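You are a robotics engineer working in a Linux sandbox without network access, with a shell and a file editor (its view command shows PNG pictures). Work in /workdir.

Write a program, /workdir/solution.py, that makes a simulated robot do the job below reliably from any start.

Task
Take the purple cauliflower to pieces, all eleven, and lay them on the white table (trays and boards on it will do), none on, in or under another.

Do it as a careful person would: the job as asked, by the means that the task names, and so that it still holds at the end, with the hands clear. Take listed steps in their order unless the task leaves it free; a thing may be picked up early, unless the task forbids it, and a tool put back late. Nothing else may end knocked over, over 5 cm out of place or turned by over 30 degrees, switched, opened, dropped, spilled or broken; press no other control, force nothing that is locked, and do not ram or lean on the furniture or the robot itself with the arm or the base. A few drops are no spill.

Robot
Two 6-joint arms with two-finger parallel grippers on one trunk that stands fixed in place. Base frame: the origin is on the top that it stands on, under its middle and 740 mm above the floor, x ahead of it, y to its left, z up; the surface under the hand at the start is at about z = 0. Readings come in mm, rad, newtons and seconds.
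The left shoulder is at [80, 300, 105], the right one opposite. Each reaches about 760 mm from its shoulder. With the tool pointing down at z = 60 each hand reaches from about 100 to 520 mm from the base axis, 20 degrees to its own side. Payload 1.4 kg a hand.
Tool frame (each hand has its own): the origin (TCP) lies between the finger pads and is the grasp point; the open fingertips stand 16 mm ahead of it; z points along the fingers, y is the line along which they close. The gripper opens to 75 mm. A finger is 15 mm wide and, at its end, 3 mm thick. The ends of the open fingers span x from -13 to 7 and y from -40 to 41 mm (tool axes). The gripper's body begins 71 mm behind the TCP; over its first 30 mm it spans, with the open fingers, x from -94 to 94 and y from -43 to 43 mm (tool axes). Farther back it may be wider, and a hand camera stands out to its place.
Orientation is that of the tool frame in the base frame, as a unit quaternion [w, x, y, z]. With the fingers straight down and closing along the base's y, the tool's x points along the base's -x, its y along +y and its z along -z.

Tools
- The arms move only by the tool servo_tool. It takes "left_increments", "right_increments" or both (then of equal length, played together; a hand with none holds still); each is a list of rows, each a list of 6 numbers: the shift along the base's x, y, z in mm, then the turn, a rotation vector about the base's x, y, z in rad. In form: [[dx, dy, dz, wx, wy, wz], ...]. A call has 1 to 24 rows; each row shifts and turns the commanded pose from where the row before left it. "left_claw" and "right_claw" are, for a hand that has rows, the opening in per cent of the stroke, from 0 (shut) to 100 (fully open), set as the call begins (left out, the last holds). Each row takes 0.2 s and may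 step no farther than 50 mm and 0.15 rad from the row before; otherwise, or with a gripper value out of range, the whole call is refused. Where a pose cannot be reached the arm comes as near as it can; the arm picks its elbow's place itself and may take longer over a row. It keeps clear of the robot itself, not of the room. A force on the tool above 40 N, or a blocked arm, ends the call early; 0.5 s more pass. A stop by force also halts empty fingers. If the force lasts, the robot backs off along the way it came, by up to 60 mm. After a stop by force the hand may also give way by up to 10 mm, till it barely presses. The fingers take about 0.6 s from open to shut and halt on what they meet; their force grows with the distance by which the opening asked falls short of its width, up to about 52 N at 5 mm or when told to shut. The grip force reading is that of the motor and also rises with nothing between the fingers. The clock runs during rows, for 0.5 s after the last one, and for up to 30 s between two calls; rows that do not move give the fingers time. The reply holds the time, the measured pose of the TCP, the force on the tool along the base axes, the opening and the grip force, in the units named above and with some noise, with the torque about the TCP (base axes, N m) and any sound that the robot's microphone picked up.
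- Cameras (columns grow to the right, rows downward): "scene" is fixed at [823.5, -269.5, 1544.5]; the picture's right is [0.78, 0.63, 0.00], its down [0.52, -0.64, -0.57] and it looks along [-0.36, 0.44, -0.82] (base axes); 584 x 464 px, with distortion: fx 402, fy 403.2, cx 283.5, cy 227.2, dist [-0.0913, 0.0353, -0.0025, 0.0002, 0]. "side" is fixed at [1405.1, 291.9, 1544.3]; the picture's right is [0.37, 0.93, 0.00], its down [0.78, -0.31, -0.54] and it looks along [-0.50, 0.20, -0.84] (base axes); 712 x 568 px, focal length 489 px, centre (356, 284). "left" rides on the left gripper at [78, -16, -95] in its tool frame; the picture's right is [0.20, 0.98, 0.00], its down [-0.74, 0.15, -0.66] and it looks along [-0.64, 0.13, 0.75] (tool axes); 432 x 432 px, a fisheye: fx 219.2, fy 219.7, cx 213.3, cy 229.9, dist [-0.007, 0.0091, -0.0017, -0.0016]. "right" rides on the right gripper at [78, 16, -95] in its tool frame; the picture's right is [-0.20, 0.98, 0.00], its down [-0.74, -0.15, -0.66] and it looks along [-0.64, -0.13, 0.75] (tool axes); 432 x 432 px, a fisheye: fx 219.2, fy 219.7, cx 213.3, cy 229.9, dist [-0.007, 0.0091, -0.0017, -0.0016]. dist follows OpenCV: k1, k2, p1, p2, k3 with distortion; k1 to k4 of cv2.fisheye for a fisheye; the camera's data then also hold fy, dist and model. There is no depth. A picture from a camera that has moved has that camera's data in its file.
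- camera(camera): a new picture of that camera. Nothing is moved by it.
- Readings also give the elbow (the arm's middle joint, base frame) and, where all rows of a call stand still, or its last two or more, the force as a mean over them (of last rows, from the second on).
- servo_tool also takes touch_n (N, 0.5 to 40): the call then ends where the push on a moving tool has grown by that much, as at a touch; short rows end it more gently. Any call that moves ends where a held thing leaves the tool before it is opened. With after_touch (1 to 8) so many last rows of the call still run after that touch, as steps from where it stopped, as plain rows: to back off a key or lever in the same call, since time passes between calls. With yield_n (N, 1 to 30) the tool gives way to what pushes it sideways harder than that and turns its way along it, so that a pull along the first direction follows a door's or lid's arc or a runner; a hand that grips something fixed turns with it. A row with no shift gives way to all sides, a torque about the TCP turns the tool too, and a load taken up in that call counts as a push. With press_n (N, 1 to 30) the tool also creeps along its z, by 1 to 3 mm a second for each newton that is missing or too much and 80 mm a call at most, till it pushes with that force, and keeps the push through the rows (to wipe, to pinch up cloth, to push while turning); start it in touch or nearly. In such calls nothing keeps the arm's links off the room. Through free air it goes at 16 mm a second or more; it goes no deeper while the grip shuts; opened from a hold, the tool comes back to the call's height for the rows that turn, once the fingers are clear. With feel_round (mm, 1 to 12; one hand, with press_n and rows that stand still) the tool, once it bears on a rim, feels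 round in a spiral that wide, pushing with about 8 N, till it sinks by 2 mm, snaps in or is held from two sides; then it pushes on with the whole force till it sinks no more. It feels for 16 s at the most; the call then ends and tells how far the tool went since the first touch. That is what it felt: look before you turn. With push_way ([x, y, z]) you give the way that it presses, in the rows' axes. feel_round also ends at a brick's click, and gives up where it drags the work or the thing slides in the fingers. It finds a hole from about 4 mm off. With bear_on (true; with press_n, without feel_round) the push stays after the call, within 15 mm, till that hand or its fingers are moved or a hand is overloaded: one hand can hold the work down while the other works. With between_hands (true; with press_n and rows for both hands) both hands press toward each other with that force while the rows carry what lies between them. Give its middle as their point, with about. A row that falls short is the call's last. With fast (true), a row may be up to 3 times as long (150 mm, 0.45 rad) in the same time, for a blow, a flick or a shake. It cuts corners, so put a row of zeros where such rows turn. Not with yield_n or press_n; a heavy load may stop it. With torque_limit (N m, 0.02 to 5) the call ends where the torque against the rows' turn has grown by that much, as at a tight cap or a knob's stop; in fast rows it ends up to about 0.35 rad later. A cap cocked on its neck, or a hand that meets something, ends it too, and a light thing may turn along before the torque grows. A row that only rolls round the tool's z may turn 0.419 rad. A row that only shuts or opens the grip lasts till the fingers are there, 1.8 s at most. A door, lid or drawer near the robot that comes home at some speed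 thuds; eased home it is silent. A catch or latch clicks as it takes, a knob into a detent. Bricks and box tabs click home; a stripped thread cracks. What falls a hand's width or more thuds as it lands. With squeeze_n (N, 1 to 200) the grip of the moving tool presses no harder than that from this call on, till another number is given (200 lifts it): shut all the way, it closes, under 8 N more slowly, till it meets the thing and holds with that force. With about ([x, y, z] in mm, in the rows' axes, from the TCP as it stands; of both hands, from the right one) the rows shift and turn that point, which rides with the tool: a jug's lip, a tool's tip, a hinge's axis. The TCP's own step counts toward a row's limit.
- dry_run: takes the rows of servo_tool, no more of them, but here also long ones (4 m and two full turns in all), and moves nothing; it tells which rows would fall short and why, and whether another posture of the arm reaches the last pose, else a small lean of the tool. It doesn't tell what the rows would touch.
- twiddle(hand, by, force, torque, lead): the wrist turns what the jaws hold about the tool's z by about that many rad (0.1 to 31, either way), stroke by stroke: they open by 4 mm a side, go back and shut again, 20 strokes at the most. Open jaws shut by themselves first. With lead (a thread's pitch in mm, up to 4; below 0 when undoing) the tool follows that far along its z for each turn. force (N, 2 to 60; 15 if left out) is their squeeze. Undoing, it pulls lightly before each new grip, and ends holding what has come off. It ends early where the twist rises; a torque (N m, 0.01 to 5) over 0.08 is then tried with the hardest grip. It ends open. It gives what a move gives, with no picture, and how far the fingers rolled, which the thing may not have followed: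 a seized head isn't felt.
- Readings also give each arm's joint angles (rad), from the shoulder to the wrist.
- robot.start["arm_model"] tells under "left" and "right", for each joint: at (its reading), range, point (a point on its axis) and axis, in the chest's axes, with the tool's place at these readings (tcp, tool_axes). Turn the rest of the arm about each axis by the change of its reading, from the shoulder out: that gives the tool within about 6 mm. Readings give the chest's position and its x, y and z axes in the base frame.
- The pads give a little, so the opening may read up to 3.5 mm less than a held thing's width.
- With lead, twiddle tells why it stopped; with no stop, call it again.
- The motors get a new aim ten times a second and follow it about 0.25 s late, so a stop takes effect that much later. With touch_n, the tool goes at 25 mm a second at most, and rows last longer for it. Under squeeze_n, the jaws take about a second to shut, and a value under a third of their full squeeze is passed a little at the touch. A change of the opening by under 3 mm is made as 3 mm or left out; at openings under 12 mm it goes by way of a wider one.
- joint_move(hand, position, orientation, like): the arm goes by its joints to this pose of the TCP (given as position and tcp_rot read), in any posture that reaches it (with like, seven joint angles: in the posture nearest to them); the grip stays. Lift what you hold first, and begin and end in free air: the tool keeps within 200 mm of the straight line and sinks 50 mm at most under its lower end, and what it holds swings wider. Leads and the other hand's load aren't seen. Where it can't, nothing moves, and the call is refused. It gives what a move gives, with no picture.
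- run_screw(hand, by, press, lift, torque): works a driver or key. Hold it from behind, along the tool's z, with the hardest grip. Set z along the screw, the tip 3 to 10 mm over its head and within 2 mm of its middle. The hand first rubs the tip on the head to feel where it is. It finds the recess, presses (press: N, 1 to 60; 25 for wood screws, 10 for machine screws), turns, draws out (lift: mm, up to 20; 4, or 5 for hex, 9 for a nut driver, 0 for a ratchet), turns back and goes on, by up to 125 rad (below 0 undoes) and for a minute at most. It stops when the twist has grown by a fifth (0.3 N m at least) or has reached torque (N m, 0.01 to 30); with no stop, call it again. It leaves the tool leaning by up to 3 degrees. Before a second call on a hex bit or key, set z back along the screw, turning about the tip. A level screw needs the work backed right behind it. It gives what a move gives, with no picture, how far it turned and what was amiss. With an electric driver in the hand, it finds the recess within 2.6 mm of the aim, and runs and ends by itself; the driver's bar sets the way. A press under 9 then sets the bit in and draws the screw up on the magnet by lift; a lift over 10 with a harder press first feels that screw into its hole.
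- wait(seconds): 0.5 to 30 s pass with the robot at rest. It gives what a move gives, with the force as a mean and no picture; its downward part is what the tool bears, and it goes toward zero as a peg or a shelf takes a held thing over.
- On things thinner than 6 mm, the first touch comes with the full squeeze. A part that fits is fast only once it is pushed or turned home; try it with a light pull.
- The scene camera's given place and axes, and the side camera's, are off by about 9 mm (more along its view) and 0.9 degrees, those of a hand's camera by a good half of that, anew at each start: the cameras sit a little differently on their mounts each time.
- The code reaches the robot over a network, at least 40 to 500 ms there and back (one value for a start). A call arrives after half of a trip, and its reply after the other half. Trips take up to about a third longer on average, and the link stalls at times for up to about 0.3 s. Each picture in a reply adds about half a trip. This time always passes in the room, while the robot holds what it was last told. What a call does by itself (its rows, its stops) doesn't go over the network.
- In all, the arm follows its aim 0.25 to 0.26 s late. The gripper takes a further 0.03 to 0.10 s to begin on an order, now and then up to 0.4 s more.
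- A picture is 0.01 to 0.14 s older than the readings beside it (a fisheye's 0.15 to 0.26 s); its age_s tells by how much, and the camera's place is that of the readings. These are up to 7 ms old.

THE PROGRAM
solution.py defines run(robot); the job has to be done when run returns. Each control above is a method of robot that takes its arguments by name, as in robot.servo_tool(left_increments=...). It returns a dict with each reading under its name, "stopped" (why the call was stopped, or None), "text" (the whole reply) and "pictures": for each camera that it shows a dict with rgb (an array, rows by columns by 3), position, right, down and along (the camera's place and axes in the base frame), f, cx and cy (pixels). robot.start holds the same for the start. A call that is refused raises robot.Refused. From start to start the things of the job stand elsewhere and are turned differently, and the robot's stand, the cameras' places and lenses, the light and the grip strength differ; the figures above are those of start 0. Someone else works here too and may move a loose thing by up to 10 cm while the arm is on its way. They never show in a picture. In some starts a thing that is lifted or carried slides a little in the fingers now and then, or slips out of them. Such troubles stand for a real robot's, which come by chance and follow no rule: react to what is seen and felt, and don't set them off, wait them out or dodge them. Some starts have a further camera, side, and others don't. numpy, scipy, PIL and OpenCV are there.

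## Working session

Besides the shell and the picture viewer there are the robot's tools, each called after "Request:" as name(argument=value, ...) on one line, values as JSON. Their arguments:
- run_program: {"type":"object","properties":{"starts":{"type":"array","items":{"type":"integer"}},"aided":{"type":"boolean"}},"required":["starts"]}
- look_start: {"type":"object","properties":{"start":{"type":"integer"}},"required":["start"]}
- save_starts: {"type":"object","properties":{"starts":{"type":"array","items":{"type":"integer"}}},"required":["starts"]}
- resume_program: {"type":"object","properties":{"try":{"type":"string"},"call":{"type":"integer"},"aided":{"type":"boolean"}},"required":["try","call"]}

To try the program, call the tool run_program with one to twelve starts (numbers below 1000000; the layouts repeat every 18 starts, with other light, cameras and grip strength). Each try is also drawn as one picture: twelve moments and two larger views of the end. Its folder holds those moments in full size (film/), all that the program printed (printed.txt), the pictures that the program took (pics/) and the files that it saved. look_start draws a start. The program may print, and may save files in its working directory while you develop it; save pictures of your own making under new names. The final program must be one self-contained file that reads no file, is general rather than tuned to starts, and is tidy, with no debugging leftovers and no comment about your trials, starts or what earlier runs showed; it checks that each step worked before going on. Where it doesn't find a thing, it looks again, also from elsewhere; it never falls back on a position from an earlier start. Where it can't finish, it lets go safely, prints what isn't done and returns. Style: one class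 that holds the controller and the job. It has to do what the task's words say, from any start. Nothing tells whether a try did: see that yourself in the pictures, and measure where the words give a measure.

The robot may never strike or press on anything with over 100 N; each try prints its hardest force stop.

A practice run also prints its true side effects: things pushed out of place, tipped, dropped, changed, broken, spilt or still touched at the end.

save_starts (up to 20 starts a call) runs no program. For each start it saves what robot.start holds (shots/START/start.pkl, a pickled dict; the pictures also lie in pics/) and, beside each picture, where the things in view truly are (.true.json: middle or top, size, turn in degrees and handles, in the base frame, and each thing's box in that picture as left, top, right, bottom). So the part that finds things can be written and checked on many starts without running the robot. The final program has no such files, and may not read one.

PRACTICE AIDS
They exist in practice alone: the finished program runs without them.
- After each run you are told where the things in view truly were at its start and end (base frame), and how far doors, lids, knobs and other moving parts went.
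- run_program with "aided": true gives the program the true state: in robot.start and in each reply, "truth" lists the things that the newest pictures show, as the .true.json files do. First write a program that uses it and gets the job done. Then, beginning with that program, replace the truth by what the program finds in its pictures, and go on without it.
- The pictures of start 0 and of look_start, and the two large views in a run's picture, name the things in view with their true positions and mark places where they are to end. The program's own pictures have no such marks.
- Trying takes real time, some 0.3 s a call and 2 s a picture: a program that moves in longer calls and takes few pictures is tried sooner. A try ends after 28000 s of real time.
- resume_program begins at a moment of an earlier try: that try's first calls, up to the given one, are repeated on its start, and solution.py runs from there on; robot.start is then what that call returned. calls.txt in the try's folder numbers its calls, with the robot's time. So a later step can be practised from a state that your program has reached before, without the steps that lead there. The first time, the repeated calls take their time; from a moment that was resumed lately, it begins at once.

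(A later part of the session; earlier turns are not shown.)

```bash
cd /workdir; head -c 29000 src/job.py
```

```text
    # -- finding things on the table

    def patches(self, hand):
        """The place and the size of each purple thing that a hand sees lying on the table, the largest first."""
        view, camera = self.picture(hand)
        eye, found = camera[:3, 3], []
        loads = [apply(self.tool(each), self.load[each]) for each in HANDS if len(self.load[each])]
        for blob in blobs(view, 25):
            spot = at_height(view, camera, blob.mean(0), 30)
            carried = any(norm(np.cross(points - eye, unit(spot - eye)), axis=1).min() < 35 for points in loads)
            if not carried and 40 < spot[0] < 760 and abs(spot[1]) < 440 and norm(spot - eye) < 3 * (eye[2] - 30):
                found.append((spot, len(blob) * (norm(spot - eye) / view.focal[0]) ** 2))
        return sorted(found, key=lambda item: -item[1])

    def look_down(self, hand, target):
        """Takes an empty hand over a point of the table. Returns the patches that it sees."""
        self.travel(hand, self.eye_pose(hand, np.array([*target, 0.0]), 330), **{hand + '_claw': 100})
        return self.patches(hand)

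    def room_at(self, spots):
        """How far places on the table are from the nearest loose piece."""
        return cdist(np.atleast_2d(spots)[:, :2], self.laid + [[-999, 0]]).min(1)

    def room_by_head(self, spots):
        """How far places on the table are from the middle of the head, if that lies there."""
        middle = apply(self.head['left'], [20, -37, 0])[:2] if self.head and not self.carrier else [-999, 0]
        return norm(np.atleast_2d(spots)[:, :2] - middle, axis=1)

    def identify(self, hand, spot, side):
        """Looks closely at a purple thing. True if it is the head, whose pose is then noted."""
        self.travel(hand, self.eye_pose(hand, spot, 215, side))
        view, camera = self.picture(hand)
        near = [blob for blob in blobs(view, 150) if norm(at_height(view, camera, blob.mean(0), spot[2]) - spot) < 130]
        if not near:
            return False
        board = find_board(view, camera, spot) if 'D' in self.parts else None
        if board is not None:
            self.tray = board
            if (np.abs(apply(inv(board), at_height(view, camera, near[0].mean(0), 55))) - BOARD)[:2].max() > -30:
                board = None
        fits = {}
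        for parts in [self.parts] + [self.parts.replace(next_part(self.parts), '')] * (self.loose > 0 and len(self.parts) > 2):
            rests = [pose(BOARD * Z)] if board is not None else resting_poses(parts)
            fits[parts] = recognise(view, camera, near[0], parts, rests, board)
        parts, (T, B, score) = max(fits.items(), key=lambda fit: fit[1][2])
        if score < 0.5:
            return False
        self.note_parts(parts)
        self.head = dict.fromkeys(HANDS, camera @ T)
        if B is not None:
            self.board = dict.fromkeys(HANDS, camera @ B)
        self.calibrate(hand)
        return True

    def compare(self, hand):
        """Has the other hand look at the head that one hand has just seen."""
        other, earlier = OTHER[hand], self.sighting(hand)
        self.park(hand)
        spot = apply(self.head[other], [20, -30, 35])
        self.travel(other, self.eye_pose(other, spot, 215))
        if self.follow(other, (20, 0.12), count=True):
            self.calibrate(other, earlier)
        self.tray = self.board.get(other, self.tray)

    def search(self):
        """Looks over the table, from more and more places, until the head is recognised."""
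        for target, side in (((300, 0), 0), ((450, 130), 0.7), ((450, -130), -0.7), ((230, 150), -0.7), ((230, -150), 0.7)):
            hand = HANDS[target[1] < 0]
            self.park(OTHER[hand])
            found = [spot for spot, size in self.look_down(hand, target) if size > 2600 or self.room_at(spot) > 60]
            for spot in found[:2]:
                if norm(spot - self.arm[hand].points[0]) > 580:
                    self.park(hand)
                    hand = OTHER[hand]
                if self.attempt(self.identify, hand, spot, side) and self.head:
                    return None if self.pairs else self.compare(hand)
        raise Trouble('the head is not to be found')

    # -- taking hold

    def awkward(self, hand, head, grip, play=0.0):
        """How hard it is for an arm to come to a grip on a head that lies on the table, and to rock the tool there."""
        T = head @ grip.pose
        poses = [back(T, 60), pose(45 * Z) @ T] + [T @ about(TIP, [tilt * grip.side, rock, 0])
                                                   for tilt in (0, -play) for rock in (-play, play)]
        angles, margin = posture(self.arm[hand], np.array(poses))
        points = apply(np.array(poses[:3]), hand_points(grip.gap, self.nominal[hand][:3, 3]))
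        top = min(apply(head, SHAPE.bodies[name].points)[:, 2].min() for name in self.parts)
        fingers = np.arange(points.shape[1]) < len(finger_points(0))
        room = min(points[:, fingers, 2].min() - top + 14, points[:, ~fingers, 2].min() - top, elbow_room(points).min(),
                   elbow_room(forward(self.arm[hand], angles)[1][:, 2:]).min() - 30)
        return grip.fault + (max(0, 0.2 - margin.min()) / 0.06) ** 2 + (max(0, 14 - room) / 2) ** 2

    def choose(self, head, grips, play=0.0):
        """The cost, the hand and the grip that suit a lying head best."""
        return min(((self.awkward(hand, head, grip, play) + self.random.uniform(0, 0.1 + 0.5 * self.failures[grip.name]), hand, grip)
                    for hand in HANDS for grip in grips), key=lambda choice: choice[0])

    def approach(self, hand, grip, short=10):
        """Brings open fingers to just short of a grip on the head, looking on the way."""
        expected, parts = self.head[hand] @ grip.pose, self.parts
        self.travel(hand, self.nearest(hand, back(expected, (70 if self.carrier else 50) + short)), **{hand + '_claw': grip.gap / 0.75})
        face = grip.name == CORE
        if not self.follow(hand, (14, 0.1), face, count=True):
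            raise Trouble('the head is not where it was')
        surprise = np.array(apart(expected, self.head[hand] @ grip.pose))
        if self.parts != parts or (surprise > [55, 0.35]).any():
            raise Trouble('the head is not as it was')
        self.calibrate(hand)
        for distance in (25 + short, short):
            self.glide(hand, self.head[hand] @ pose(-distance * grip.way) @ grip.pose)
            self.follow(hand, (4, 0.04), face)
        self.settle(hand, self.head[hand] @ pose(-short * grip.way) @ grip.pose, 1.2)

    def brace(self, hands):
        """Notes how hands that have the head stand before they are loaded."""
        self.stance = {hand: SimpleNamespace(tool=self.tool(hand), head=self.head[hand], sag=self.sag(hand)) for hand in hands}

    def exert(self, worker, force, point, tools=None):
        """Has a hand exert a force at a point, both in the head's frame, and the other one, if it holds, bear it."""
        paths = {}
        for hand, stance in self.stance.items():
            poses = tools if tools and hand == worker else [stance.tool]
            push = stance.head[:3, :3] @ force * (1 if hand == worker else -1)
            aims = [self.loaded(hand, T, push, apply(inv(T) @ stance.head, point), stance.sag) for T in poses]
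            paths[hand] = [between(self.aim[hand], aims[0], 0.5)] + aims
        return self.play(paths, 2)

    def work_in(self, hand, grip, force, rock=0.0, tilt=0.0):
        """Pushes the finger that stands in a seam deeper, rocking it in the seam's plane and tilted against the floret."""
        stance, tip = self.stance[hand], TIP + grip.side * Y * (self.gap(hand) / 2 + 1.5)
        point = apply(inv(self.head[hand]) @ self.tool(hand), tip)
        axes = (stance.head @ grip.pose)[:3, :3] @ rot(tilt * grip.side * X)
        turns = [axes @ rot(rock * share * Y) for share in [0] + [1, 0, -1, 0] * 2 * (rock > 0)]
        way = grip.pose[:3, 2] if self.carrier else unit(grip.pose[:3, 2] * [0.4, 0.8, 1])
        self.exert(hand, force * way, point, [pose(apply(stance.head, point) - R @ tip, R) for R in turns])

    def touch(self, hand, grip):
        """Shuts a hand lightly on the head."""
        self.approach(hand, grip, 24 if grip.name == CORE else 10)
        self.brace([hand] + [self.carrier] * bool(self.carrier))
        self.glide(hand, self.head[hand] @ grip.pose, 4)
        if grip.push and self.carrier:
            self.work_in(hand, grip, 5)
        elif grip.push:
            for _ in range(4):
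                before = self.tool(hand)
                self.line(hand, back(self.aim[hand], -3.5), 4)
                if (inv(before) @ self.tool(hand))[2, 3] < 1.5:
                    break
        else:
            self.settle(hand, self.head[hand] @ grip.pose, 1.5)
        self.jaws(hand, 0, 8, squeeze_n=7)
        if self.gap(hand) < 12:
            raise Trouble('the fingers met nothing')
        if grip.name in FLORETS and not grip.push and self.gap(hand) > grip.gap - 20 + self.failures[grip.name]:
            raise Trouble('the fingers caught on something else')

    def pry(self, hand, grip):
        """Wedges the finger that stands in a seam deeper and deeper, until a floret comes loose.

        Returns how far that has pushed the head along."""
        self.work_in(hand, grip, grip.push, rock=0.16)
        start, slid = inv(self.tool(hand)) @ self.head[hand], 0 * Z
        for force, tilt in ((12, 0.05), (12, 0.1), (13, 0.15), (14, 0.2), (16, 0.2), (18, 0.25), (20, 0.25))[:4 if self.carrier else 7]:
            if self.loose or self.gap(hand) < 12 or norm(slid) > 55:
                break
            if force > 14:
                self.work_in(hand, grip, 3, tilt=tilt)
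                self.jaws(hand, self.gap(hand) + 8, 4)
            self.jaws(hand, 0, 5 if force > 14 else 1, squeeze_n=7)
            self.work_in(hand, grip, force, rock=0.18, tilt=tilt)
            slid = (apply(self.tool(hand) @ start, grip.tip) - apply(self.head[hand], grip.tip + 7 * Y)) * [1, 1, 0]
        self.exert(hand, 0 * Z, grip.tip, [self.head[hand] @ inv(self.stance[hand].head) @ self.tool(hand)])
        return slid

    def take(self, hand, grip):
        """Shuts a hand firmly on a floret or on the core."""
        self.touch(hand, grip)
        if grip.name == 'B' and self.carrier:
            self.pry(hand, grip)
        elif grip.push:
            if grip.push > 5:
                self.work_in(hand, grip, grip.push, rock=0.14)
            self.jaws(hand, 0, 4, squeeze_n=17)
            self.work_in(hand, grip, 0)
        else:
            self.jaws(hand, 0, 4, squeeze_n=17)
        self.jaws(hand, 0, 6, squeeze_n=min(31, BRUISE - abs(grip.pose[2, 1]) * PULL / 2) if grip.name in FLORETS else CLAMP)
        pulling = self.held == CORE and not self.loose
        if self.gap(hand) < (GRIPS[grip.name][-1] - self.failures[grip.name] if pulling else 12):
            raise Trouble('the grip is too shallow')

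    def let_go(self, hand):
        """Opens a hand and draws it back, rocking it at first so that a finger in a seam drags nothing along."""
        self.jaws(hand, self.gap(hand) + 14, 4)
        self.load[hand] = np.empty((0, 3))
        self.play({hand: [back(self.aim[hand], 1.5 * i) @ about(TIP, 0.13 * np.sin(i * np.pi / 2) * Y) for i in range(1, 13)]})
        self.line(hand, back(self.aim[hand], 40), 12)

    def points_on(self, hand, name):
        """Points on a part of the head, in a tool's frame."""
        return apply(inv(self.tool(hand)) @ self.head[hand], SHAPE.bodies[CORE if name == STEM else name].points)

    def raise_up(self, hand, name):
        """Lifts what a hand has taken of the lying head. True if the whole head came along, False if one floret did."""
        lying, board, parts, points = dict(self.head), self.board, self.parts, self.points_on(hand, name)
        self.carry(hand, name)
        self.line(hand, pose(45 * Z) @ self.aim[hand], 7)
        rise = self.head[hand][2, 3] - lying[hand][2, 3]
        if self.gap(hand) > 10:
            seen = self.follow(hand, (8, 0.1), guesses=[lying[hand]])
            came = apply(self.head[hand], root_of(name))[2] - apply(lying[hand], root_of(name))[2] > rise / 2
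            if name == STEM or (came if seen else not self.loose):
                return True
        self.carry(None)
        self.head, self.board = lying, board
        if self.gap(hand) <= 10:
            raise Trouble('the fingers slid off')
        self.note_parts(parts.replace(name, ''))
        self.load[hand] = points
        return False

    # -- the first floret, which is pried off as the head lies

    def turn_head(self):
        """Drags the head round to where an arm can pry at it better."""
        grips, choices = grips_on('D', self.parts, (0, -0.2, 0.2, -0.4, 0.4, -0.6, 0.6, -0.8, 0.8)), []
        middle = apply(self.head['left'], [20, -37, 0])
        centre = self.tray[:3, 3] if self.board else middle
        shift = (centre + np.clip([300, 0, 0] - centre, -28, 28) - middle) * [1, 1, 0]
        for angle in np.radians([*range(-120, 0, 20), *range(20, 121, 20)]):
            motions = [pose(share * shift) @ about(middle, share * angle * Z) for share in np.linspace(0, 1, 11)]
            after = min(self.choose(motions[-1] @ self.head['left'], grips[:6], 0.2)[0], 30)
            for hand, grip in itertools.product(HANDS, grips):
                during = max(self.awkward(hand, M @ self.head[hand], grip) for M in motions[::5]) - 0.7 * grip.fault
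                choices.append((during + after + abs(angle), hand, grip, motions))
        _, hand, grip, motions = min(choices, key=lambda choice: choice[0])
        self.park(OTHER[hand])
        self.touch(hand, grip)
        self.work_in(hand, grip, 2)
        self.play({hand: [M @ self.aim[hand] for M in motions]}, 2)
        self.let_go(hand)
        self.head = dict.fromkeys(HANDS, motions[-1] @ self.head[hand])
        if not self.follow(hand, (12, 0.15)):
            raise Trouble('the head is not where it should be')

    def pry_off(self):
        """Wedges a finger in beside the topmost floret until that comes loose, and lays it down."""
        cost, hand, grip = self.choose(self.head['left'], grips_on('D', self.parts)[:6], 0.2)
        if cost > 3 + 2 * self.failures['D']:
            self.failures['D'] += 1
            return self.turn_head()
        self.park(OTHER[hand])
        self.touch(hand, grip)
        self.head = dict.fromkeys(HANDS, pose(self.pry(hand, grip)) @ self.head[hand])
        self.jaws(hand, 0, 6, squeeze_n=12)
        if not self.raise_up(hand, 'D'):
            return self.lay(hand)
        self.loose = 0
        self.line(hand, pose(-45 * Z) @ self.aim[hand], 7, touch_n=8)
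        self.carry(None)
        raise Trouble('the topmost floret is still fast')

    # -- the other florets, which one hand pulls off while the other holds the core

    def present(self, grips, pull=0 * Z, again=True):
        """Takes the head to where the free hand can best take one of some grips and pull there. Returns that grip."""
        carrier, free = self.carrier, OTHER[self.carrier]
        self.head[free] = self.head[carrier]
        hold, faults = inv(self.head[carrier]) @ self.tool(carrier), []
        holding = apply(hold, hand_points(self.gap(carrier) + 8, self.nominal[carrier][:3, 3]))
        for grip in grips:
            coming = hand_points(grip.gap, self.nominal[free][:3, 3])
            room = min(cdist(apply(back(grip.pose, way), coming), holding).min() for way in (-grip.push, 15, 40))
            faults.append(grip.fault + (max(0, 16 - room) / 4) ** 2 + self.random.uniform(0, self.failures[grip.name]))
        T, pick, _ = stage([self.arm[carrier], self.arm[free]], hold, np.array([grip.pose for grip in grips]), np.array(faults),
                           root_of(grips[0].name), pull, Z if self.held == CORE else 25 * self.head[carrier][2, :3], self.random,
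                           self.angles(carrier))
        goal = self.nearest(carrier, T @ hold)
        if self.clearance(carrier, posture(self.arm[carrier], goal)[0], self.others(carrier)) < 15:
            self.park(free)
        self.travel(carrier, goal)
        self.line(carrier, shifted(self.aim[carrier], self.tool(carrier), goal), 8)
        if self.held != CORE:
            if not self.follow(carrier, (8, 0.15)):
                self.follow(carrier, (8, 0.15), guesses=self.swung(carrier, 0.25 * Y, 0.5 * Y, 0.8 * Y))
            if again and apart(self.head[carrier], T)[1] > 0.15:
                return self.present(grips, pull, False)
        self.head[free] = self.head[carrier]
        return grips[pick]

    def pick_up(self, name):
        """Lifts the head by the floret that is next, or else by its stem."""
        cost, hand, grip = self.choose(self.head['left'], grips_on(name, self.parts) + stem_grips(self.parts))
        if cost > 40:
            raise Trouble('the head is out of reach')
        self.park(OTHER[hand])
        self.take(hand, grip)
        if not self.raise_up(hand, grip.name):
            self.lay(hand)

    def swung(self, hand, *turns):
        """The poses that the head has if it has turned either way in a hand's fingers."""
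        tool = self.tool(hand)
        return [tool @ about(TIP, way * turn) @ inv(tool) @ self.head[hand] for turn in turns for way in (-1, 1)]

    def holds_well(self, hand, leeway=1.0):
        """Whether a hand is seen and felt to have the core as it should."""
        seen = self.follow(hand, (5, 0.12), face=True) or self.follow(hand, (5, 0.12), face=True, guesses=self.swung(hand, 0.3 * X, 0.3 * Y))
        off = inv(self.hold.pose) @ inv(self.head[hand]) @ self.tool(hand)
        off = np.r_[self.gap(hand) - 36.8, apply(off, TIP) - TIP, rotvec(off)]
        return seen and (np.abs(off) < leeway * np.array([2.2, 4.5, 9, 4, 0.16, 0.18, 0.14])).all()

    def secure(self, hand):
        """Renews the hold on the core until it is sound; the other hand has the head meanwhile."""
        for _ in range(2):
            if self.loose or self.gap(OTHER[hand]) < 12:
                break
            self.hold = core_grip(hand, self.parts)
            self.jaws(hand, 50, 4)
            for _ in range(2):
                self.follow(hand, (4, 0.08), face=True)
                self.settle(hand, self.head[hand] @ self.hold.pose, 1.5)
            self.jaws(hand, 0, 7, squeeze_n=10)
            self.jaws(hand, 0, 5, squeeze_n=CLAMP)
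            if self.holds_well(hand):
                break
        if not 30 < self.gap(hand) < 43:
            raise Trouble('the hold on the core is not sound')
        self.carry(hand, CORE)

    def hand_over(self):
        """Has the free hand take the core, and the other one let go."""
        giver, hand = self.carrier, OTHER[self.carrier]
        self.hold, self.fumbles = core_grip(hand, self.parts), self.fumbles + 1
        self.take(hand, self.present([self.hold]))
        if not self.holds_well(hand):
            self.secure(hand)
        self.fumbles = 0
        if self.loose and self.held in FLORETS:
            name = self.held
            self.carry(hand, CORE)
            return self.pull_off(giver, name)
        self.carry(hand, CORE)
        self.let_go(giver)

    def pull(self, worker, name):
        """Pulls the hands apart along the head's z, harder and harder. True if a floret has come away."""
        self.brace(HANDS)
        root, grip = root_of(name), inv(self.head[worker]) @ self.tool(worker)
        roots = {hand: apply(inv(stance.tool) @ stance.head, root) for hand, stance in self.stance.items()}
        out = unit((root - HEART) * [1, 1, 0])

        def parted():
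            return norm(apply(inv(self.head[worker]) @ self.tool(worker) @ inv(grip), root) - root)

        def wiggle(force):
            turns = [self.stance[worker].head @ about(root, 0.15 * way) @ grip for way in (Z, -Z, X, -X, Y, -Y, 0 * Z)]
            return self.exert(worker, force * (Z + 0.3 * out), root, turns)

        loose = 0
        for force, aside in [(force, 0) for force in (8, 14, 17, 19, 21, 23, 25, PULL)] + [(PULL - 2, way) for way in (0.3, -0.3)]:
            for hand, stance in self.stance.items():
                given = pose(apply(self.tool(hand), roots[hand]) - apply(stance.head, root))
                stance.tool, stance.head = given @ stance.tool, given @ stance.head
            free = self.exert(worker, force * (Z + VEER.get(name, 0) + aside * out), root)
            for light in (10, 14) if self.loose > loose else ():
                free = free and (parted() > 40 or wiggle(light))
            loose = self.loose
            if not free:
                self.play({worker: [self.aim[worker]]}, 3)
            if not free or parted() > 40 or min(map(self.gap, HANDS)) < 8:
                break
        if parted() > (40 if self.loose else 110):
            return True
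        if free:
            self.exert(worker, 0 * Z, root)
        return False

    def pull_off(self, worker, name):
        """Pulls off the floret that a hand has taken, and lays it down."""
        holder = OTHER[worker]
        points, head = self.points_on(worker, name), inv(self.tool(worker)) @ self.head[worker]
        parted = self.pull(worker, name)
        if self.gap(worker) < 8:
            raise Trouble('the floret slipped out of the fingers')
        if self.gap(holder) < 15:
            self.head = dict.fromkeys(HANDS, self.tool(worker) @ head)
            self.carry(worker, name)
            if not self.loose or (not self.doubt and self.follow(worker, (8, 0.1))):
                raise Trouble('the core slipped out of the fingers')
            self.carry(None)
            self.head = {}
        elif not parted:
            raise Trouble('the floret does not come off')
        self.note_parts(self.parts.replace(name, ''))
        self.load[worker] = points
        self.carry(self.carrier, self.held)
        self.doubt |= self.loose > 0 or self.parts == CORE
        self.lay(worker)

    def inspect(self):
        """Has the free hand look which florets the held head still has."""
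        free = OTHER[self.carrier]
        self.holds_well(self.carrier)
        lookout = self.present(lookouts(self.nominal[free]))
        self.travel(free, self.nearest(free, self.head[free] @ lookout.pose), **{free + '_claw': 100})
        self.follow(free, (14, 0.1), count=True)
        self.doubt = False

    def pick_off(self, name):
        """Takes a floret off the head that is held by its core."""
        holder, worker = self.carrier, OTHER[self.carrier]
        sound = self.holds_well(holder, 2.6 if name == 'E' else 1.8) and self.failures[name] % 3 < 2
        sound &= GRIPS[name][4] > 0 or self.hold.depth == core_grip(holder, self.parts).depth
        self.jaws(holder, 0, 2, squeeze_n=CLAMP)
        self.take(worker, self.present(grips_on(name, self.parts), PULL * (Z + VEER.get(name, 0))))
        if not sound and not self.loose:
            self.carry(worker, name)
            self.secure(holder)
        self.pull_off(worker, name)

    # -- laying down

    def free_place(self, hand, whole):
        """A pose of the tool in which what it holds rests on the table or the board, apart from all else."""
        arm, others, points = self.arm[hand], self.others(hand), self.load[hand]
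        spots = self.random.uniform([150, -260], [590, 260], (2500, 2))
        edge = (np.abs(apply(inv(self.tray), np.c_[spots, np.zeros(len(spots))])) - BOARD)[:, :2].max(1)
        out = unit(np.c_[spots - arm.points[0][:2], np.zeros(len(spots))])
        lean = self.random.uniform(0.1, 0.6, (len(spots), 1))
        R = frame(np.sin(lean) * out - np.cos(lean) * Z, np.cross(out, Z) * self.random.choice([-1, 1], (len(spots), 1)))
        T = pose(np.c_[spots - (R @ points.mean(0))[:, :2], BOARD[2] * (edge < 0) - (points @ R[:, 2].T).min(0)], R)
        angles, margin = posture(arm, T)
        room = self.room_at(spots) - 25 * (np.ptp(points, axis=0).max() > 75) - 20 * whole
        wish, weight = ([340, 0], 4) if whole else ([450, 1.2 * arm.points[0][1]], 1)
        room = np.minimum(room, self.room_by_head(spots) - 70)
        cost = ((np.maximum(0, 110 - room) / 15) ** 2 + (np.maximum(0, 45 - np.abs(edge)) / 20) ** 2 + (edge < 0)
                + (np.maximum(0, 0.25 - np.minimum(margin, posture(arm, pose(70 * Z) @ T)[1])) / 0.05) ** 2
                + room.clip(0, 200) / 100 + weight * norm(spots - wish, axis=1) / 200
                + 0.2 * np.abs(angles - self.angles(hand))[:, 5] - lean[:, 0])
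        for i in np.argsort(cost)[:400]:
            if min(self.clearance(hand, posture(arm, P)[0], others, floor=-99) for P in (T[i], pose(70 * Z) @ T[i])) > 25:
                return T[i]
        raise Trouble('no free place on the table')

    def lay(self, hand, whole=False):
        """Lays what a hand holds, a piece or the whole head, on a free place."""
        for _ in range(3):
            place = self.free_place(hand, whole)
            self.travel(hand, pose(70 * Z) @ place)
            strays = [spot[:2] for spot, _ in self.patches(hand) if self.room_at(spot) > 45 and self.room_by_head(spot) > 90]
            self.laid += strays
            if cdist(strays + [[-999, 0]], [apply(place, self.load[hand].mean(0))[:2]]).min() > 75:
                break
        self.put(hand, place)

    def put(self, hand, place):
        """Lowers a hand until what it holds touches down at about a pose, lets go and draws back."""
        self.glide(hand, pose(25 * Z) @ place)
        for _ in range(2):
            if self.tool(hand)[2, 3] > place[2, 3] + 6:
                self.line(hand, shifted(self.aim[hand], self.tool(hand), pose(-6 * Z) @ place), 5, touch_n=6)
        self.laid.append(apply(self.tool(hand), self.load[hand].mean(0))[:2])
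        self.jaws(hand, self.gap(hand) + 30, 4)
        self.load[hand] = np.empty((0, 3))
        self.line(hand, pose(30 * Z) @ back(self.aim[hand], 45), 15)

    # -- the job

    def recover(self):
        """After a step that failed, finds out what the hands still have and frees the empty ones."""
        self.doubt = True
        if self.carrier and self.gap(self.carrier) < 8:
            self.carry(None)
        for hand in HANDS:
            if hand != self.carrier and (self.gap(hand) < 8 or not len(self.load[hand])) and self.gap(hand) < 73:
                self.let_go(hand)
                self.park(hand)
        if not self.carrier:
            self.head = {}

    def unload(self):
        """Has the hand that carries the head, or what is left of it, take it for a piece to lay down."""
        hand, points = self.carrier, self.load[self.carrier]
        self.park(OTHER[hand])
        self.carry(None)
        self.head, self.load[hand] = {}, points

    def set_down(self):
        """Lays a head that does not hang in the hand as is thought on the middle of the table, to take it anew."""
        hand, self.fumbles = self.carrier, 0
        self.unload()
        self.lay(hand, whole=True)
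        self.laid.pop()

    def step(self, name):
        """Does what is next on the way to having a part lie loose on the table."""
        laden = [hand for hand in HANDS if hand != self.carrier and len(self.load[hand])]
        if laden:
            self.lay(laden[0])
        elif self.held == CORE and self.doubt:
            self.inspect()
        elif name == CORE:
            self.unload()
        elif not self.head:
            self.search()
        elif self.held == CORE:
            self.pick_off(name)
        elif self.carrier and self.fumbles > 2:
            self.set_down()
        elif self.carrier:
            self.hand_over()
        elif name == 'D':
            self.pry_off()
        else:
            self.pick_up(name)

    @staticmethod
    def attempt(action, *arguments):
        """Does something. False if it ran into trouble."""
        try:
            action(*arguments)
            return True
        except Trouble as trouble:
            print('Trouble:', trouble)
            return False

    def survey(self):
        """Looks over the table and tells if fewer florets are seen lying apart than there should be."""
        spots = []
        for target in itertools.product((260, 480), (150, -150)):
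            hand = HANDS[target[1] < 0]
            self.park(OTHER[hand])
            for spot, _ in self.look_down(hand, target):
                if all(norm(spot - other) > 40 for other in spots):
                    spots.append(spot)
        if len(spots) < len(FLORETS):
            print(f'Not sure: only {len(spots)} of the {len(FLORETS)} florets are seen lying apart on the table.')

    def work(self):
        """Takes the florets off one by one, then lays the core down. One that fails again and again ends the job."""
        while self.failures[CORE] < TRIES:
            name = next_part(self.parts)
            name = name if self.failures[name] < TRIES else CORE
            if name == CORE an
```

```bash
cd /workdir; tail -c +29001 src/job.py | head -c 29000
```

```text
d not any(map(len, self.load.values())):
                break
            if not self.attempt(self.step, name):
                self.failures[name] += 1
                self.attempt(self.recover)
        for hand in HANDS:
            if len(self.load[hand]):
                print('Not done: no free place was reached for a piece.')
                height = apply(self.tool(hand), self.load[hand])[:, 2].min()
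                self.attempt(self.put, hand, pose(-height * Z) @ self.tool(hand))
        if self.parts == CORE:
            self.attempt(self.survey)
        else:
            print(f'Not done: {len(self.parts) - 1} florets are still on the core.')
        for hand in HANDS:
            self.attempt(self.park, hand)
```

```bash
cd /workdir; cat src/ctl.py
```

```text
# ---------------------------------------------------------------- the controller and the job

TRIES = 12  # for each part


class Trouble(Exception):
    """A step did not work."""


class Cook:
    """Drives both arms and does the job."""

    def __init__(self, robot):
        self.robot = robot
        self.now = dict(robot.start)
        self.random = np.random.default_rng(0)
        chest = pose(self.now['chest position'], np.array(self.now['chest axes']).T)
        self.ideal = {hand: make_arm(self.now['arm_model'][hand], chest) for hand in HANDS}  # the arms as they are read
        self.arm = dict(self.ideal)  # and as they are thought to be
        self.pairs, self.levels = [], []
        self.told = {hand: self.reading(hand) for hand in HANDS}  # the commanded poses
        self.aim = dict(self.told)  # and where they truly lie
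        self.nominal = {hand: inv(self.reading(hand)) @ make_view(self.now['pictures'][hand]).pose for hand in HANDS}
        self.mount = dict(self.nominal)
        self.mounts = {hand: [] for hand in HANDS}
        for hand in HANDS:
            self.check_mount(hand, make_view(self.now['pictures'][hand]))
        self.parts = FLORETS + CORE
        self.head = {}  # the head's pose as each hand has seen it
        self.board = {}  # and that of the board's top
        self.tray = pose([0, 9999, 0])  # the board's top, as last seen
        self.laid = []  # places of loose pieces on the table
        self.carrier = None  # the hand that carries the head
        self.held = None  # and the part by which it does so
        self.stance = {}
        self.failures = dict.fromkeys(self.parts + STEM, 0)
        self.load = {hand: np.empty((0, 3)) for hand in HANDS}  # points on what a hand carries, in its frame
        self.hold = None  # the grip in which the core was last taken
        self.fumbles = 0  # how often in a row the core was reached for in vain
        self.doubt = False  # whether the head may have other florets than is thought
        self.loose = 0  # how many florets were heard to come loose and are not yet taken away

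    # -- readings

    def reading(self, hand):
        w, x, y, z = self.now[hand + '_tcp_rot']
        return pose(self.now[hand + '_position'], Rotation.from_quat([x, y, z, w]).as_matrix())

    def correction(self, hand, angles):
        """The motion that takes the tool from where it is read to where it is thought to be."""
        return forward(self.arm[hand], angles)[0] @ inv(forward(self.ideal[hand], angles)[0])

    def tool(self, hand):
        return self.correction(hand, self.angles(hand)) @ self.reading(hand)

    def angles(self, hand):
        return np.array(self.now[hand + '_joint angles'])[JOINTS]

    def gap(self, hand):
        return self.now[hand + '_finger_gap']

    def force(self, hand):
        return np.array(self.now.get(hand + '_mean force', self.now[hand + '_contact_force']))

    def call(self, control, **arguments):
        try:
            reply = getattr(self.robot, control)(**arguments)
        except self.robot.Refused as refusal:
            raise Trouble(f'a call was refused: {refusal}') from refusal
        before = self.tool(self.carrier or HANDS[0])
        if control == 'servo_tool':
            self.now = {key: value for key, value in self.now.items() if 'mean' not in key}
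        self.now.update(reply)
        if self.carrier:
            old = self.head[self.carrier]
            new = self.tool(self.carrier) @ inv(before) @ old
            self.head = {hand: shifted(new, old, T) for hand, T in self.head.items()}
        self.loose = max(0, self.loose + reply['text'].count('pop') - reply['text'].count('snap'))
        self.doubt |= 'thud' in reply['text']
        return reply

    # -- moving

    def as_read(self, hand, path):
        """The poses that an arm has to be told for its tool to go along a path, as far as its joints allow."""
        arm, angles, told = self.arm[hand], self.angles(hand), []
        for T in path:
            found = inverse(arm, T, angles, -0.5)
            angles = angles if found is None else found.clip(*arm.limits)
            if found is None or (angles != found).any():
                T = forward(arm, angles)[0]
            told.append(inv(self.correction(hand, angles)) @ T)
        return told, T

    def stand(self, hand):
        """Notes that a hand is told to be where it is."""
        self.told[hand], self.aim[hand] = self.reading(hand), self.tool(hand)

    def play(self, paths, rest=0, **options):
        """Takes hands through lists of poses, together. False if the move was stopped."""
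        length, told, ends = max(map(len, paths.values())) + rest, {}, {}
        for hand, path in paths.items():
            told[hand], ends[hand] = self.as_read(hand, path)
            told[hand] = [self.told[hand]] + told[hand] + told[hand][-1:] * (length - len(path))
        rows = {hand: [] for hand in paths}
        for i in range(length):
            count = int(max(max(np.array(apart(*path[i:i + 2])) / [48, 0.145]) for path in told.values())) + 1
            for hand, path in told.items():
                A, B = path[i:i + 2]
                row = np.r_[B[:3, 3] - A[:3, 3], rotvec(B[:3, :3] @ A[:3, :3].T)] / count
                rows[hand] += [(row * (np.abs(row).max() > 0.002)).tolist()] * count
        for first in range(0, max(map(len, rows.values())), 24):
            chunk = {hand + '_increments': rows[hand][first:first + 24] for hand in paths}
            if self.call('servo_tool', **chunk, **options)['stopped']:
                for hand in paths:
                    self.stand(hand)
                return False
        for hand in paths:
            self.told[hand], self.aim[hand] = told[hand][-1], ends[hand]
        return True

    def line(self, hand, goal, step=20, rest=1, **options):
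        distance, angle = apart(self.aim[hand], goal)
        count = int(max(distance / step, angle / 0.12)) + 1
        return self.play({hand: [between(self.aim[hand], goal, (i + 1) / count) for i in range(count)]}, rest, **options)

    def glide(self, hand, goal, step=8, **options):
        """Takes the tool straight to a goal, each joint's aim leading by as much as friction holds that joint back."""
        arm, start, lead = self.arm[hand], self.tool(hand), self.sag(hand)
        count, way, path = int(max(np.array(apart(start, goal)) / [step, 0.1])) + 1, [self.angles(hand)], []
        for share in np.linspace(0, 1, count + 1):
            way.append(inverse(arm, between(start, goal, share), way[-1], -0.3))
            if way[-1] is None:
                raise Trouble('a pose is out of reach')
        for angles, change in zip(way[1:], np.gradient(way[1:], axis=0)):
            push = FRICTION * np.clip(count * change / 0.003, -1, 1)
            lead = np.where(lead * push >= push ** 2, lead, push)
            path.append(forward(arm, angles + lead)[0])
        return self.play({hand: path}, 2, **options)

    def settle(self, hand, goal, within_mm):
        for leeway in (1, 1, 1.8):
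            if (np.array(apart(self.tool(hand), goal)) > leeway * np.array([within_mm, 0.02])).any():
                self.glide(hand, goal)

    def sag(self, hand):
        """How far each joint is from its aim."""
        aim, now = (inverse(self.arm[hand], T, self.angles(hand), -0.3) for T in (self.aim[hand], self.tool(hand)))
        return np.zeros(6) if aim is None or now is None else aim - now

    def loaded(self, hand, goal, force, point, sag):
        """The aim at which the tool, held back at a goal, pushes with a force at one of its points."""
        angles = inverse(self.arm[hand], goal, self.angles(hand), -0.3)
        if angles is None:
            raise Trouble('a pose is out of reach')
        T, points, axes = forward(self.arm[hand], angles)
        return forward(self.arm[hand], angles + sag + np.cross(axes, apply(T, point) - points) @ force / STIFFNESS)[0]

    def jaws(self, hand, gap, rows=4, **options):
        return self.play({hand: [self.aim[hand]] * rows}, **{hand + '_claw': float(np.clip(gap / 0.75, 0, 100))}, **options)

    def body(self, hand, angles, gap=75):
        """Points on a hand, and the middle line of its arm."""
        T, joints, _ = forward(self.arm[hand], angles)
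        links = np.vstack([np.linspace(a, b, 6) for a, b in zip(joints[1:], joints[2:])])
        return apply(T, np.vstack([hand_points(gap, self.nominal[hand][:3, 3]), self.load[hand]])), links

    def clearance(self, hand, angles, others, gap=75, floor=None):
        """The least room between an arm in a posture and the table, the robot itself and the head."""
        points, links = self.body(hand, angles, gap)
        shoulder = self.arm[hand].points[0]
        if floor is None:
            floor = 55 if self.head else 110
        room = [points[:, 2].min() - floor, links[6:, 2].min() - 58, norm((links[-7] - shoulder)[:2]) - 90,
                elbow_room(points), elbow_room(links) - 35,
                norm(points - np.c_[np.tile(shoulder[:2], (len(points), 1)), points[:, 2].clip(0, 130)], axis=1).min() - 75,
                cdist(points, links[:8]).min() - 50, cdist(points, others[0]).min() - 35, cdist(links, others[1]).min() - 100,
                cdist(points, others[1]).min() - 60, cdist(links, others[0]).min() - 60]
        if self.head and self.carrier != hand:
            local = apply(inv(self.head[hand]), points)
            near = local[norm(local - HEART, axis=1) < 130]
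            room += [distance_to(SHAPE.bodies[name], near).min(initial=99) - 10 for name in self.parts]
        return min(room)

    def others(self, hand):
        other = OTHER[hand]
        return self.body(other, self.angles(other), self.gap(other))

    def solve(self, hand, goal):
        """Joint angles for a pose of the tool; None if it is out of reach."""
        arm = self.arm[hand]
        for seed in (self.angles(hand), arm.home, arm.home + 1.6 * np.eye(6)[5], arm.home - 1.6 * np.eye(6)[5]):
            angles = inverse(arm, goal, seed)
            if angles is not None:
                return angles
        return None

    def nearest(self, hand, goal):
        """A pose of the tool within reach that is near to a given one."""
        arm = self.arm[hand]
        if self.solve(hand, goal) is None and posture(arm, goal)[1] > -0.4:
            return forward(arm, posture(arm, goal)[0].clip(arm.limits[0] + 0.06, arm.limits[1] - 0.06))[0]
        return goal

    def travel(self, hand, goal, **options):
        """Takes a hand to a pose through free air, by its joints."""
        arm, others = self.arm[hand], self.others(hand)

        def check_aim():
            if np.abs(self.sag(hand)).max() > (0.12 if len(self.load[hand]) else 0.06):
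                self.stand(hand)  # the robot has dropped some of what it was told

        check_aim()
        first = inverse(arm, self.aim[hand], self.angles(hand))
        first, last = self.angles(hand) if first is None else first, self.solve(hand, goal)
        if last is None:
            raise Trouble('a pose is out of reach')

        def steps(way, size):
            return np.vstack([np.linspace(a, b, int(np.abs(b - a).max() / size) + 2)[1:] for a, b in zip(way, way[1:])])

        def room(angles):
            return self.clearance(hand, angles, others)

        def limited(angles):
            return np.clip(angles, arm.limits[0] + 0.03, arm.limits[1] - 0.03)

        def escape(angles):
            way = [angles]
            while len(way) < 9 and room(way[-1]) < 20:
                way.append(max(limited(way[-1] + 0.06 * unit(self.random.normal(size=(24, 6)))), key=room))
            return way

        for wanted in (15, 8, 0, -8):
            leaving, coming = escape(first), escape(last)[::-1]
            least = min(wanted, room(leaving[-1]) - 2, room(coming[0]) - 2)
            for attempt in range(200):
                vias = np.linspace(leaving[-1], coming[0], 3 + attempt % 2)[1:-1]
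                vias += self.random.normal(0, min(0.1 + attempt / 100, 0.7), vias.shape) * (attempt > 0)
                way = steps([leaving[-1], *limited(vias), coming[0]], 0.075)
                if all(room(angles) > least for angles in self.random.permutation(way)):
                    way = [*leaving[1:], *way, *coming[1:]][:-1]
                    if not self.play({hand: [forward(arm, angles)[0] for angles in way] + [goal]}, 2, **options):
                        raise Trouble('the arm was stopped on its way')
                    check_aim()
                    if (np.array(apart(self.tool(hand), goal)) > [60, 0.35]).any():
                        raise Trouble('the arm did not arrive')
                    return
        raise Trouble('no free way')

    def park(self, hand):
        """Takes a hand up to its own side."""
        base = self.arm[hand].points[0]
        goal = pose([base[0] + 330, 1.05 * base[1], 250], frame([0.7, 0, -0.7], Y))
        if apart(self.aim[hand], goal)[0] > 1:
            self.travel(hand, goal, **{hand + '_claw': 100})

    def carry(self, hand, part=None):
        """Notes which hand now has the head, if any, and by which part."""
        if self.carrier:
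            self.load[self.carrier] = np.empty((0, 3))
        self.carrier, self.held, self.board = hand, part, {}
        if hand:
            points = np.vstack([SHAPE.bodies[name].points for name in self.parts])
            self.load[hand] = apply(inv(self.tool(hand)) @ self.head[hand], convex(points).points)

    def note_parts(self, parts):
        """Notes which parts the head still has."""
        self.loose = max(0, self.loose + min(0, len(parts) - len(self.parts)))
        self.parts = parts

    # -- seeing

    def check_mount(self, hand, view):
        """Notes how a hand's camera sits on it, going by the open fingers in its picture."""
        if self.gap(hand) > 70 and len(self.mounts[hand]) < 5:
            mount = true_mount(view, self.nominal[hand], self.gap(hand))
            if mount is not None:
                self.mounts[hand].append(mount)
                self.mount[hand] = min(self.mounts[hand][::-1], key=lambda a: sum(apart(a, b)[0] for b in self.mounts[hand]))

    def picture(self, hand):
        """A new picture from a hand, and the pose of its camera."""
        picture = self.call('camera', camera=hand)['pictures'][hand]
        view = make_view(picture, np.split(apply(inv(self.mount[hand]), finger_points(self.gap(hand))), 2))
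        self.check_mount(hand, view)
        return view, self.correction(hand, self.angles(hand)) @ view.pose @ inv(self.nominal[hand]) @ self.mount[hand]

    def sighting(self, hand):
        """Where the head is from a hand, and how that arm stands."""
        angles = self.angles(hand)
        return SimpleNamespace(hand=hand, angles=angles, head=inv(forward(self.arm[hand], angles)[0]) @ self.head[hand])

    def calibrate(self, hand, earlier=None):
        """Refines the arms' models by the head as a hand has just seen it, and as it was seen or is held by the other."""
        if self.carrier or earlier:
            self.pairs.append((self.sighting(hand), earlier or self.sighting(self.carrier)))
        if self.board:
            self.levels.append(self.sighting(hand))
        for each, errors in joint_errors(self.ideal, self.pairs, self.levels).items():
            before, angles = self.tool(each), inverse(self.arm[each], self.aim[each], self.angles(each), -0.5)
            self.arm[each] = SimpleNamespace(**{**vars(self.ideal[each]), 'home': self.ideal[each].home - errors})
            self.aim[each] = self.correction(each, self.angles(each) if angles is None else angles) @ self.told[each]
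            for poses in (self.head, self.board):
                if each in poses:
                    poses[each] = self.tool(each) @ inv(before) @ poses[each]
        self.share(hand)

    def share(self, hand):
        """Has both hands go by what one has seen of a head that lies on the table."""
        if not self.carrier:
            self.head = dict.fromkeys(HANDS, self.head[hand])
            self.board = dict.fromkeys(self.board, self.board.get(hand))

    def eye_pose(self, hand, target, distance, side=0.0):
        """A free pose from which a hand's camera looks down at a point."""
        others, choices = self.others(hand), []
        toward = unit((target - self.arm[hand].points[0]) * [1, 1, 0])
        for farther, swing, lean in itertools.product((0, 35, 70, 105), (0, 0.5, -0.5, 1, -1), (0.44, 0.18, 0.7, 0.95)):
            ahead = rot((side + swing) * Z) @ toward
            along = np.sin(lean) * ahead - np.cos(lean) * Z
            goal = pose(target - (distance + farther) * along, frame(along, ahead) @ rot(-0.3 * X)) @ inv(self.nominal[hand])
            angles = inverse(self.arm[hand], goal, self.arm[hand].home)
            if angles is not None:
                choices.append((self.clearance(hand, angles, others), goal))
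                if choices[-1][0] > 15:
                    return goal
        if not choices or max(room for room, _ in choices) < 5:
            raise Trouble('no place to look from')
        return max(choices, key=lambda choice: choice[0])[1]

    def follow(self, hand, slack, face=False, count=False, guesses=()):
        """Looks at the head where it is expected and notes where it is, and on request which florets it has.

        It goes by the cut face if told to or if that is what shows, else by the dome. False if it is not seen there."""
        view, camera = self.picture(hand)
        head, board, parts = self.head[hand], self.board.get(hand), self.parts
        starts = [inv(camera) @ H for H in (head, *guesses)]
        if face or unit(apply(inv(head), camera[:3, 3]) - [15, 0, 30])[1] > 0.55:
            T, score = max((track_face(view, T, parts, slack) for T in starts), key=lambda fit: fit[1])
            B = None
        else:
            if board is not None:
                P = inv(head) @ board
                board = inv(camera) @ head @ pose(P[:3, 3] * [1, 1, 0], rot(np.arctan2(P[1, 0], P[0, 0]) * Z))
            if count:
                moved = [] if self.carrier else [aligned(view, starts[0], parts)]
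                T, B, score, parts = recount(view, starts + moved, board, parts, self.loose, slack)
                if parts == CORE and self.held == CORE:
                    self.note_parts(parts)
                    return True
            else:
                T, B, score = max((track(view, T, board, parts, slack) for T in starts), key=lambda fit: fit[2])
        if score > 0.42:
            self.head[hand] = camera @ T
            self.note_parts(parts)
            if B is not None:
                self.board[hand] = camera @ B
            self.share(hand)
        return score > 0.42
```

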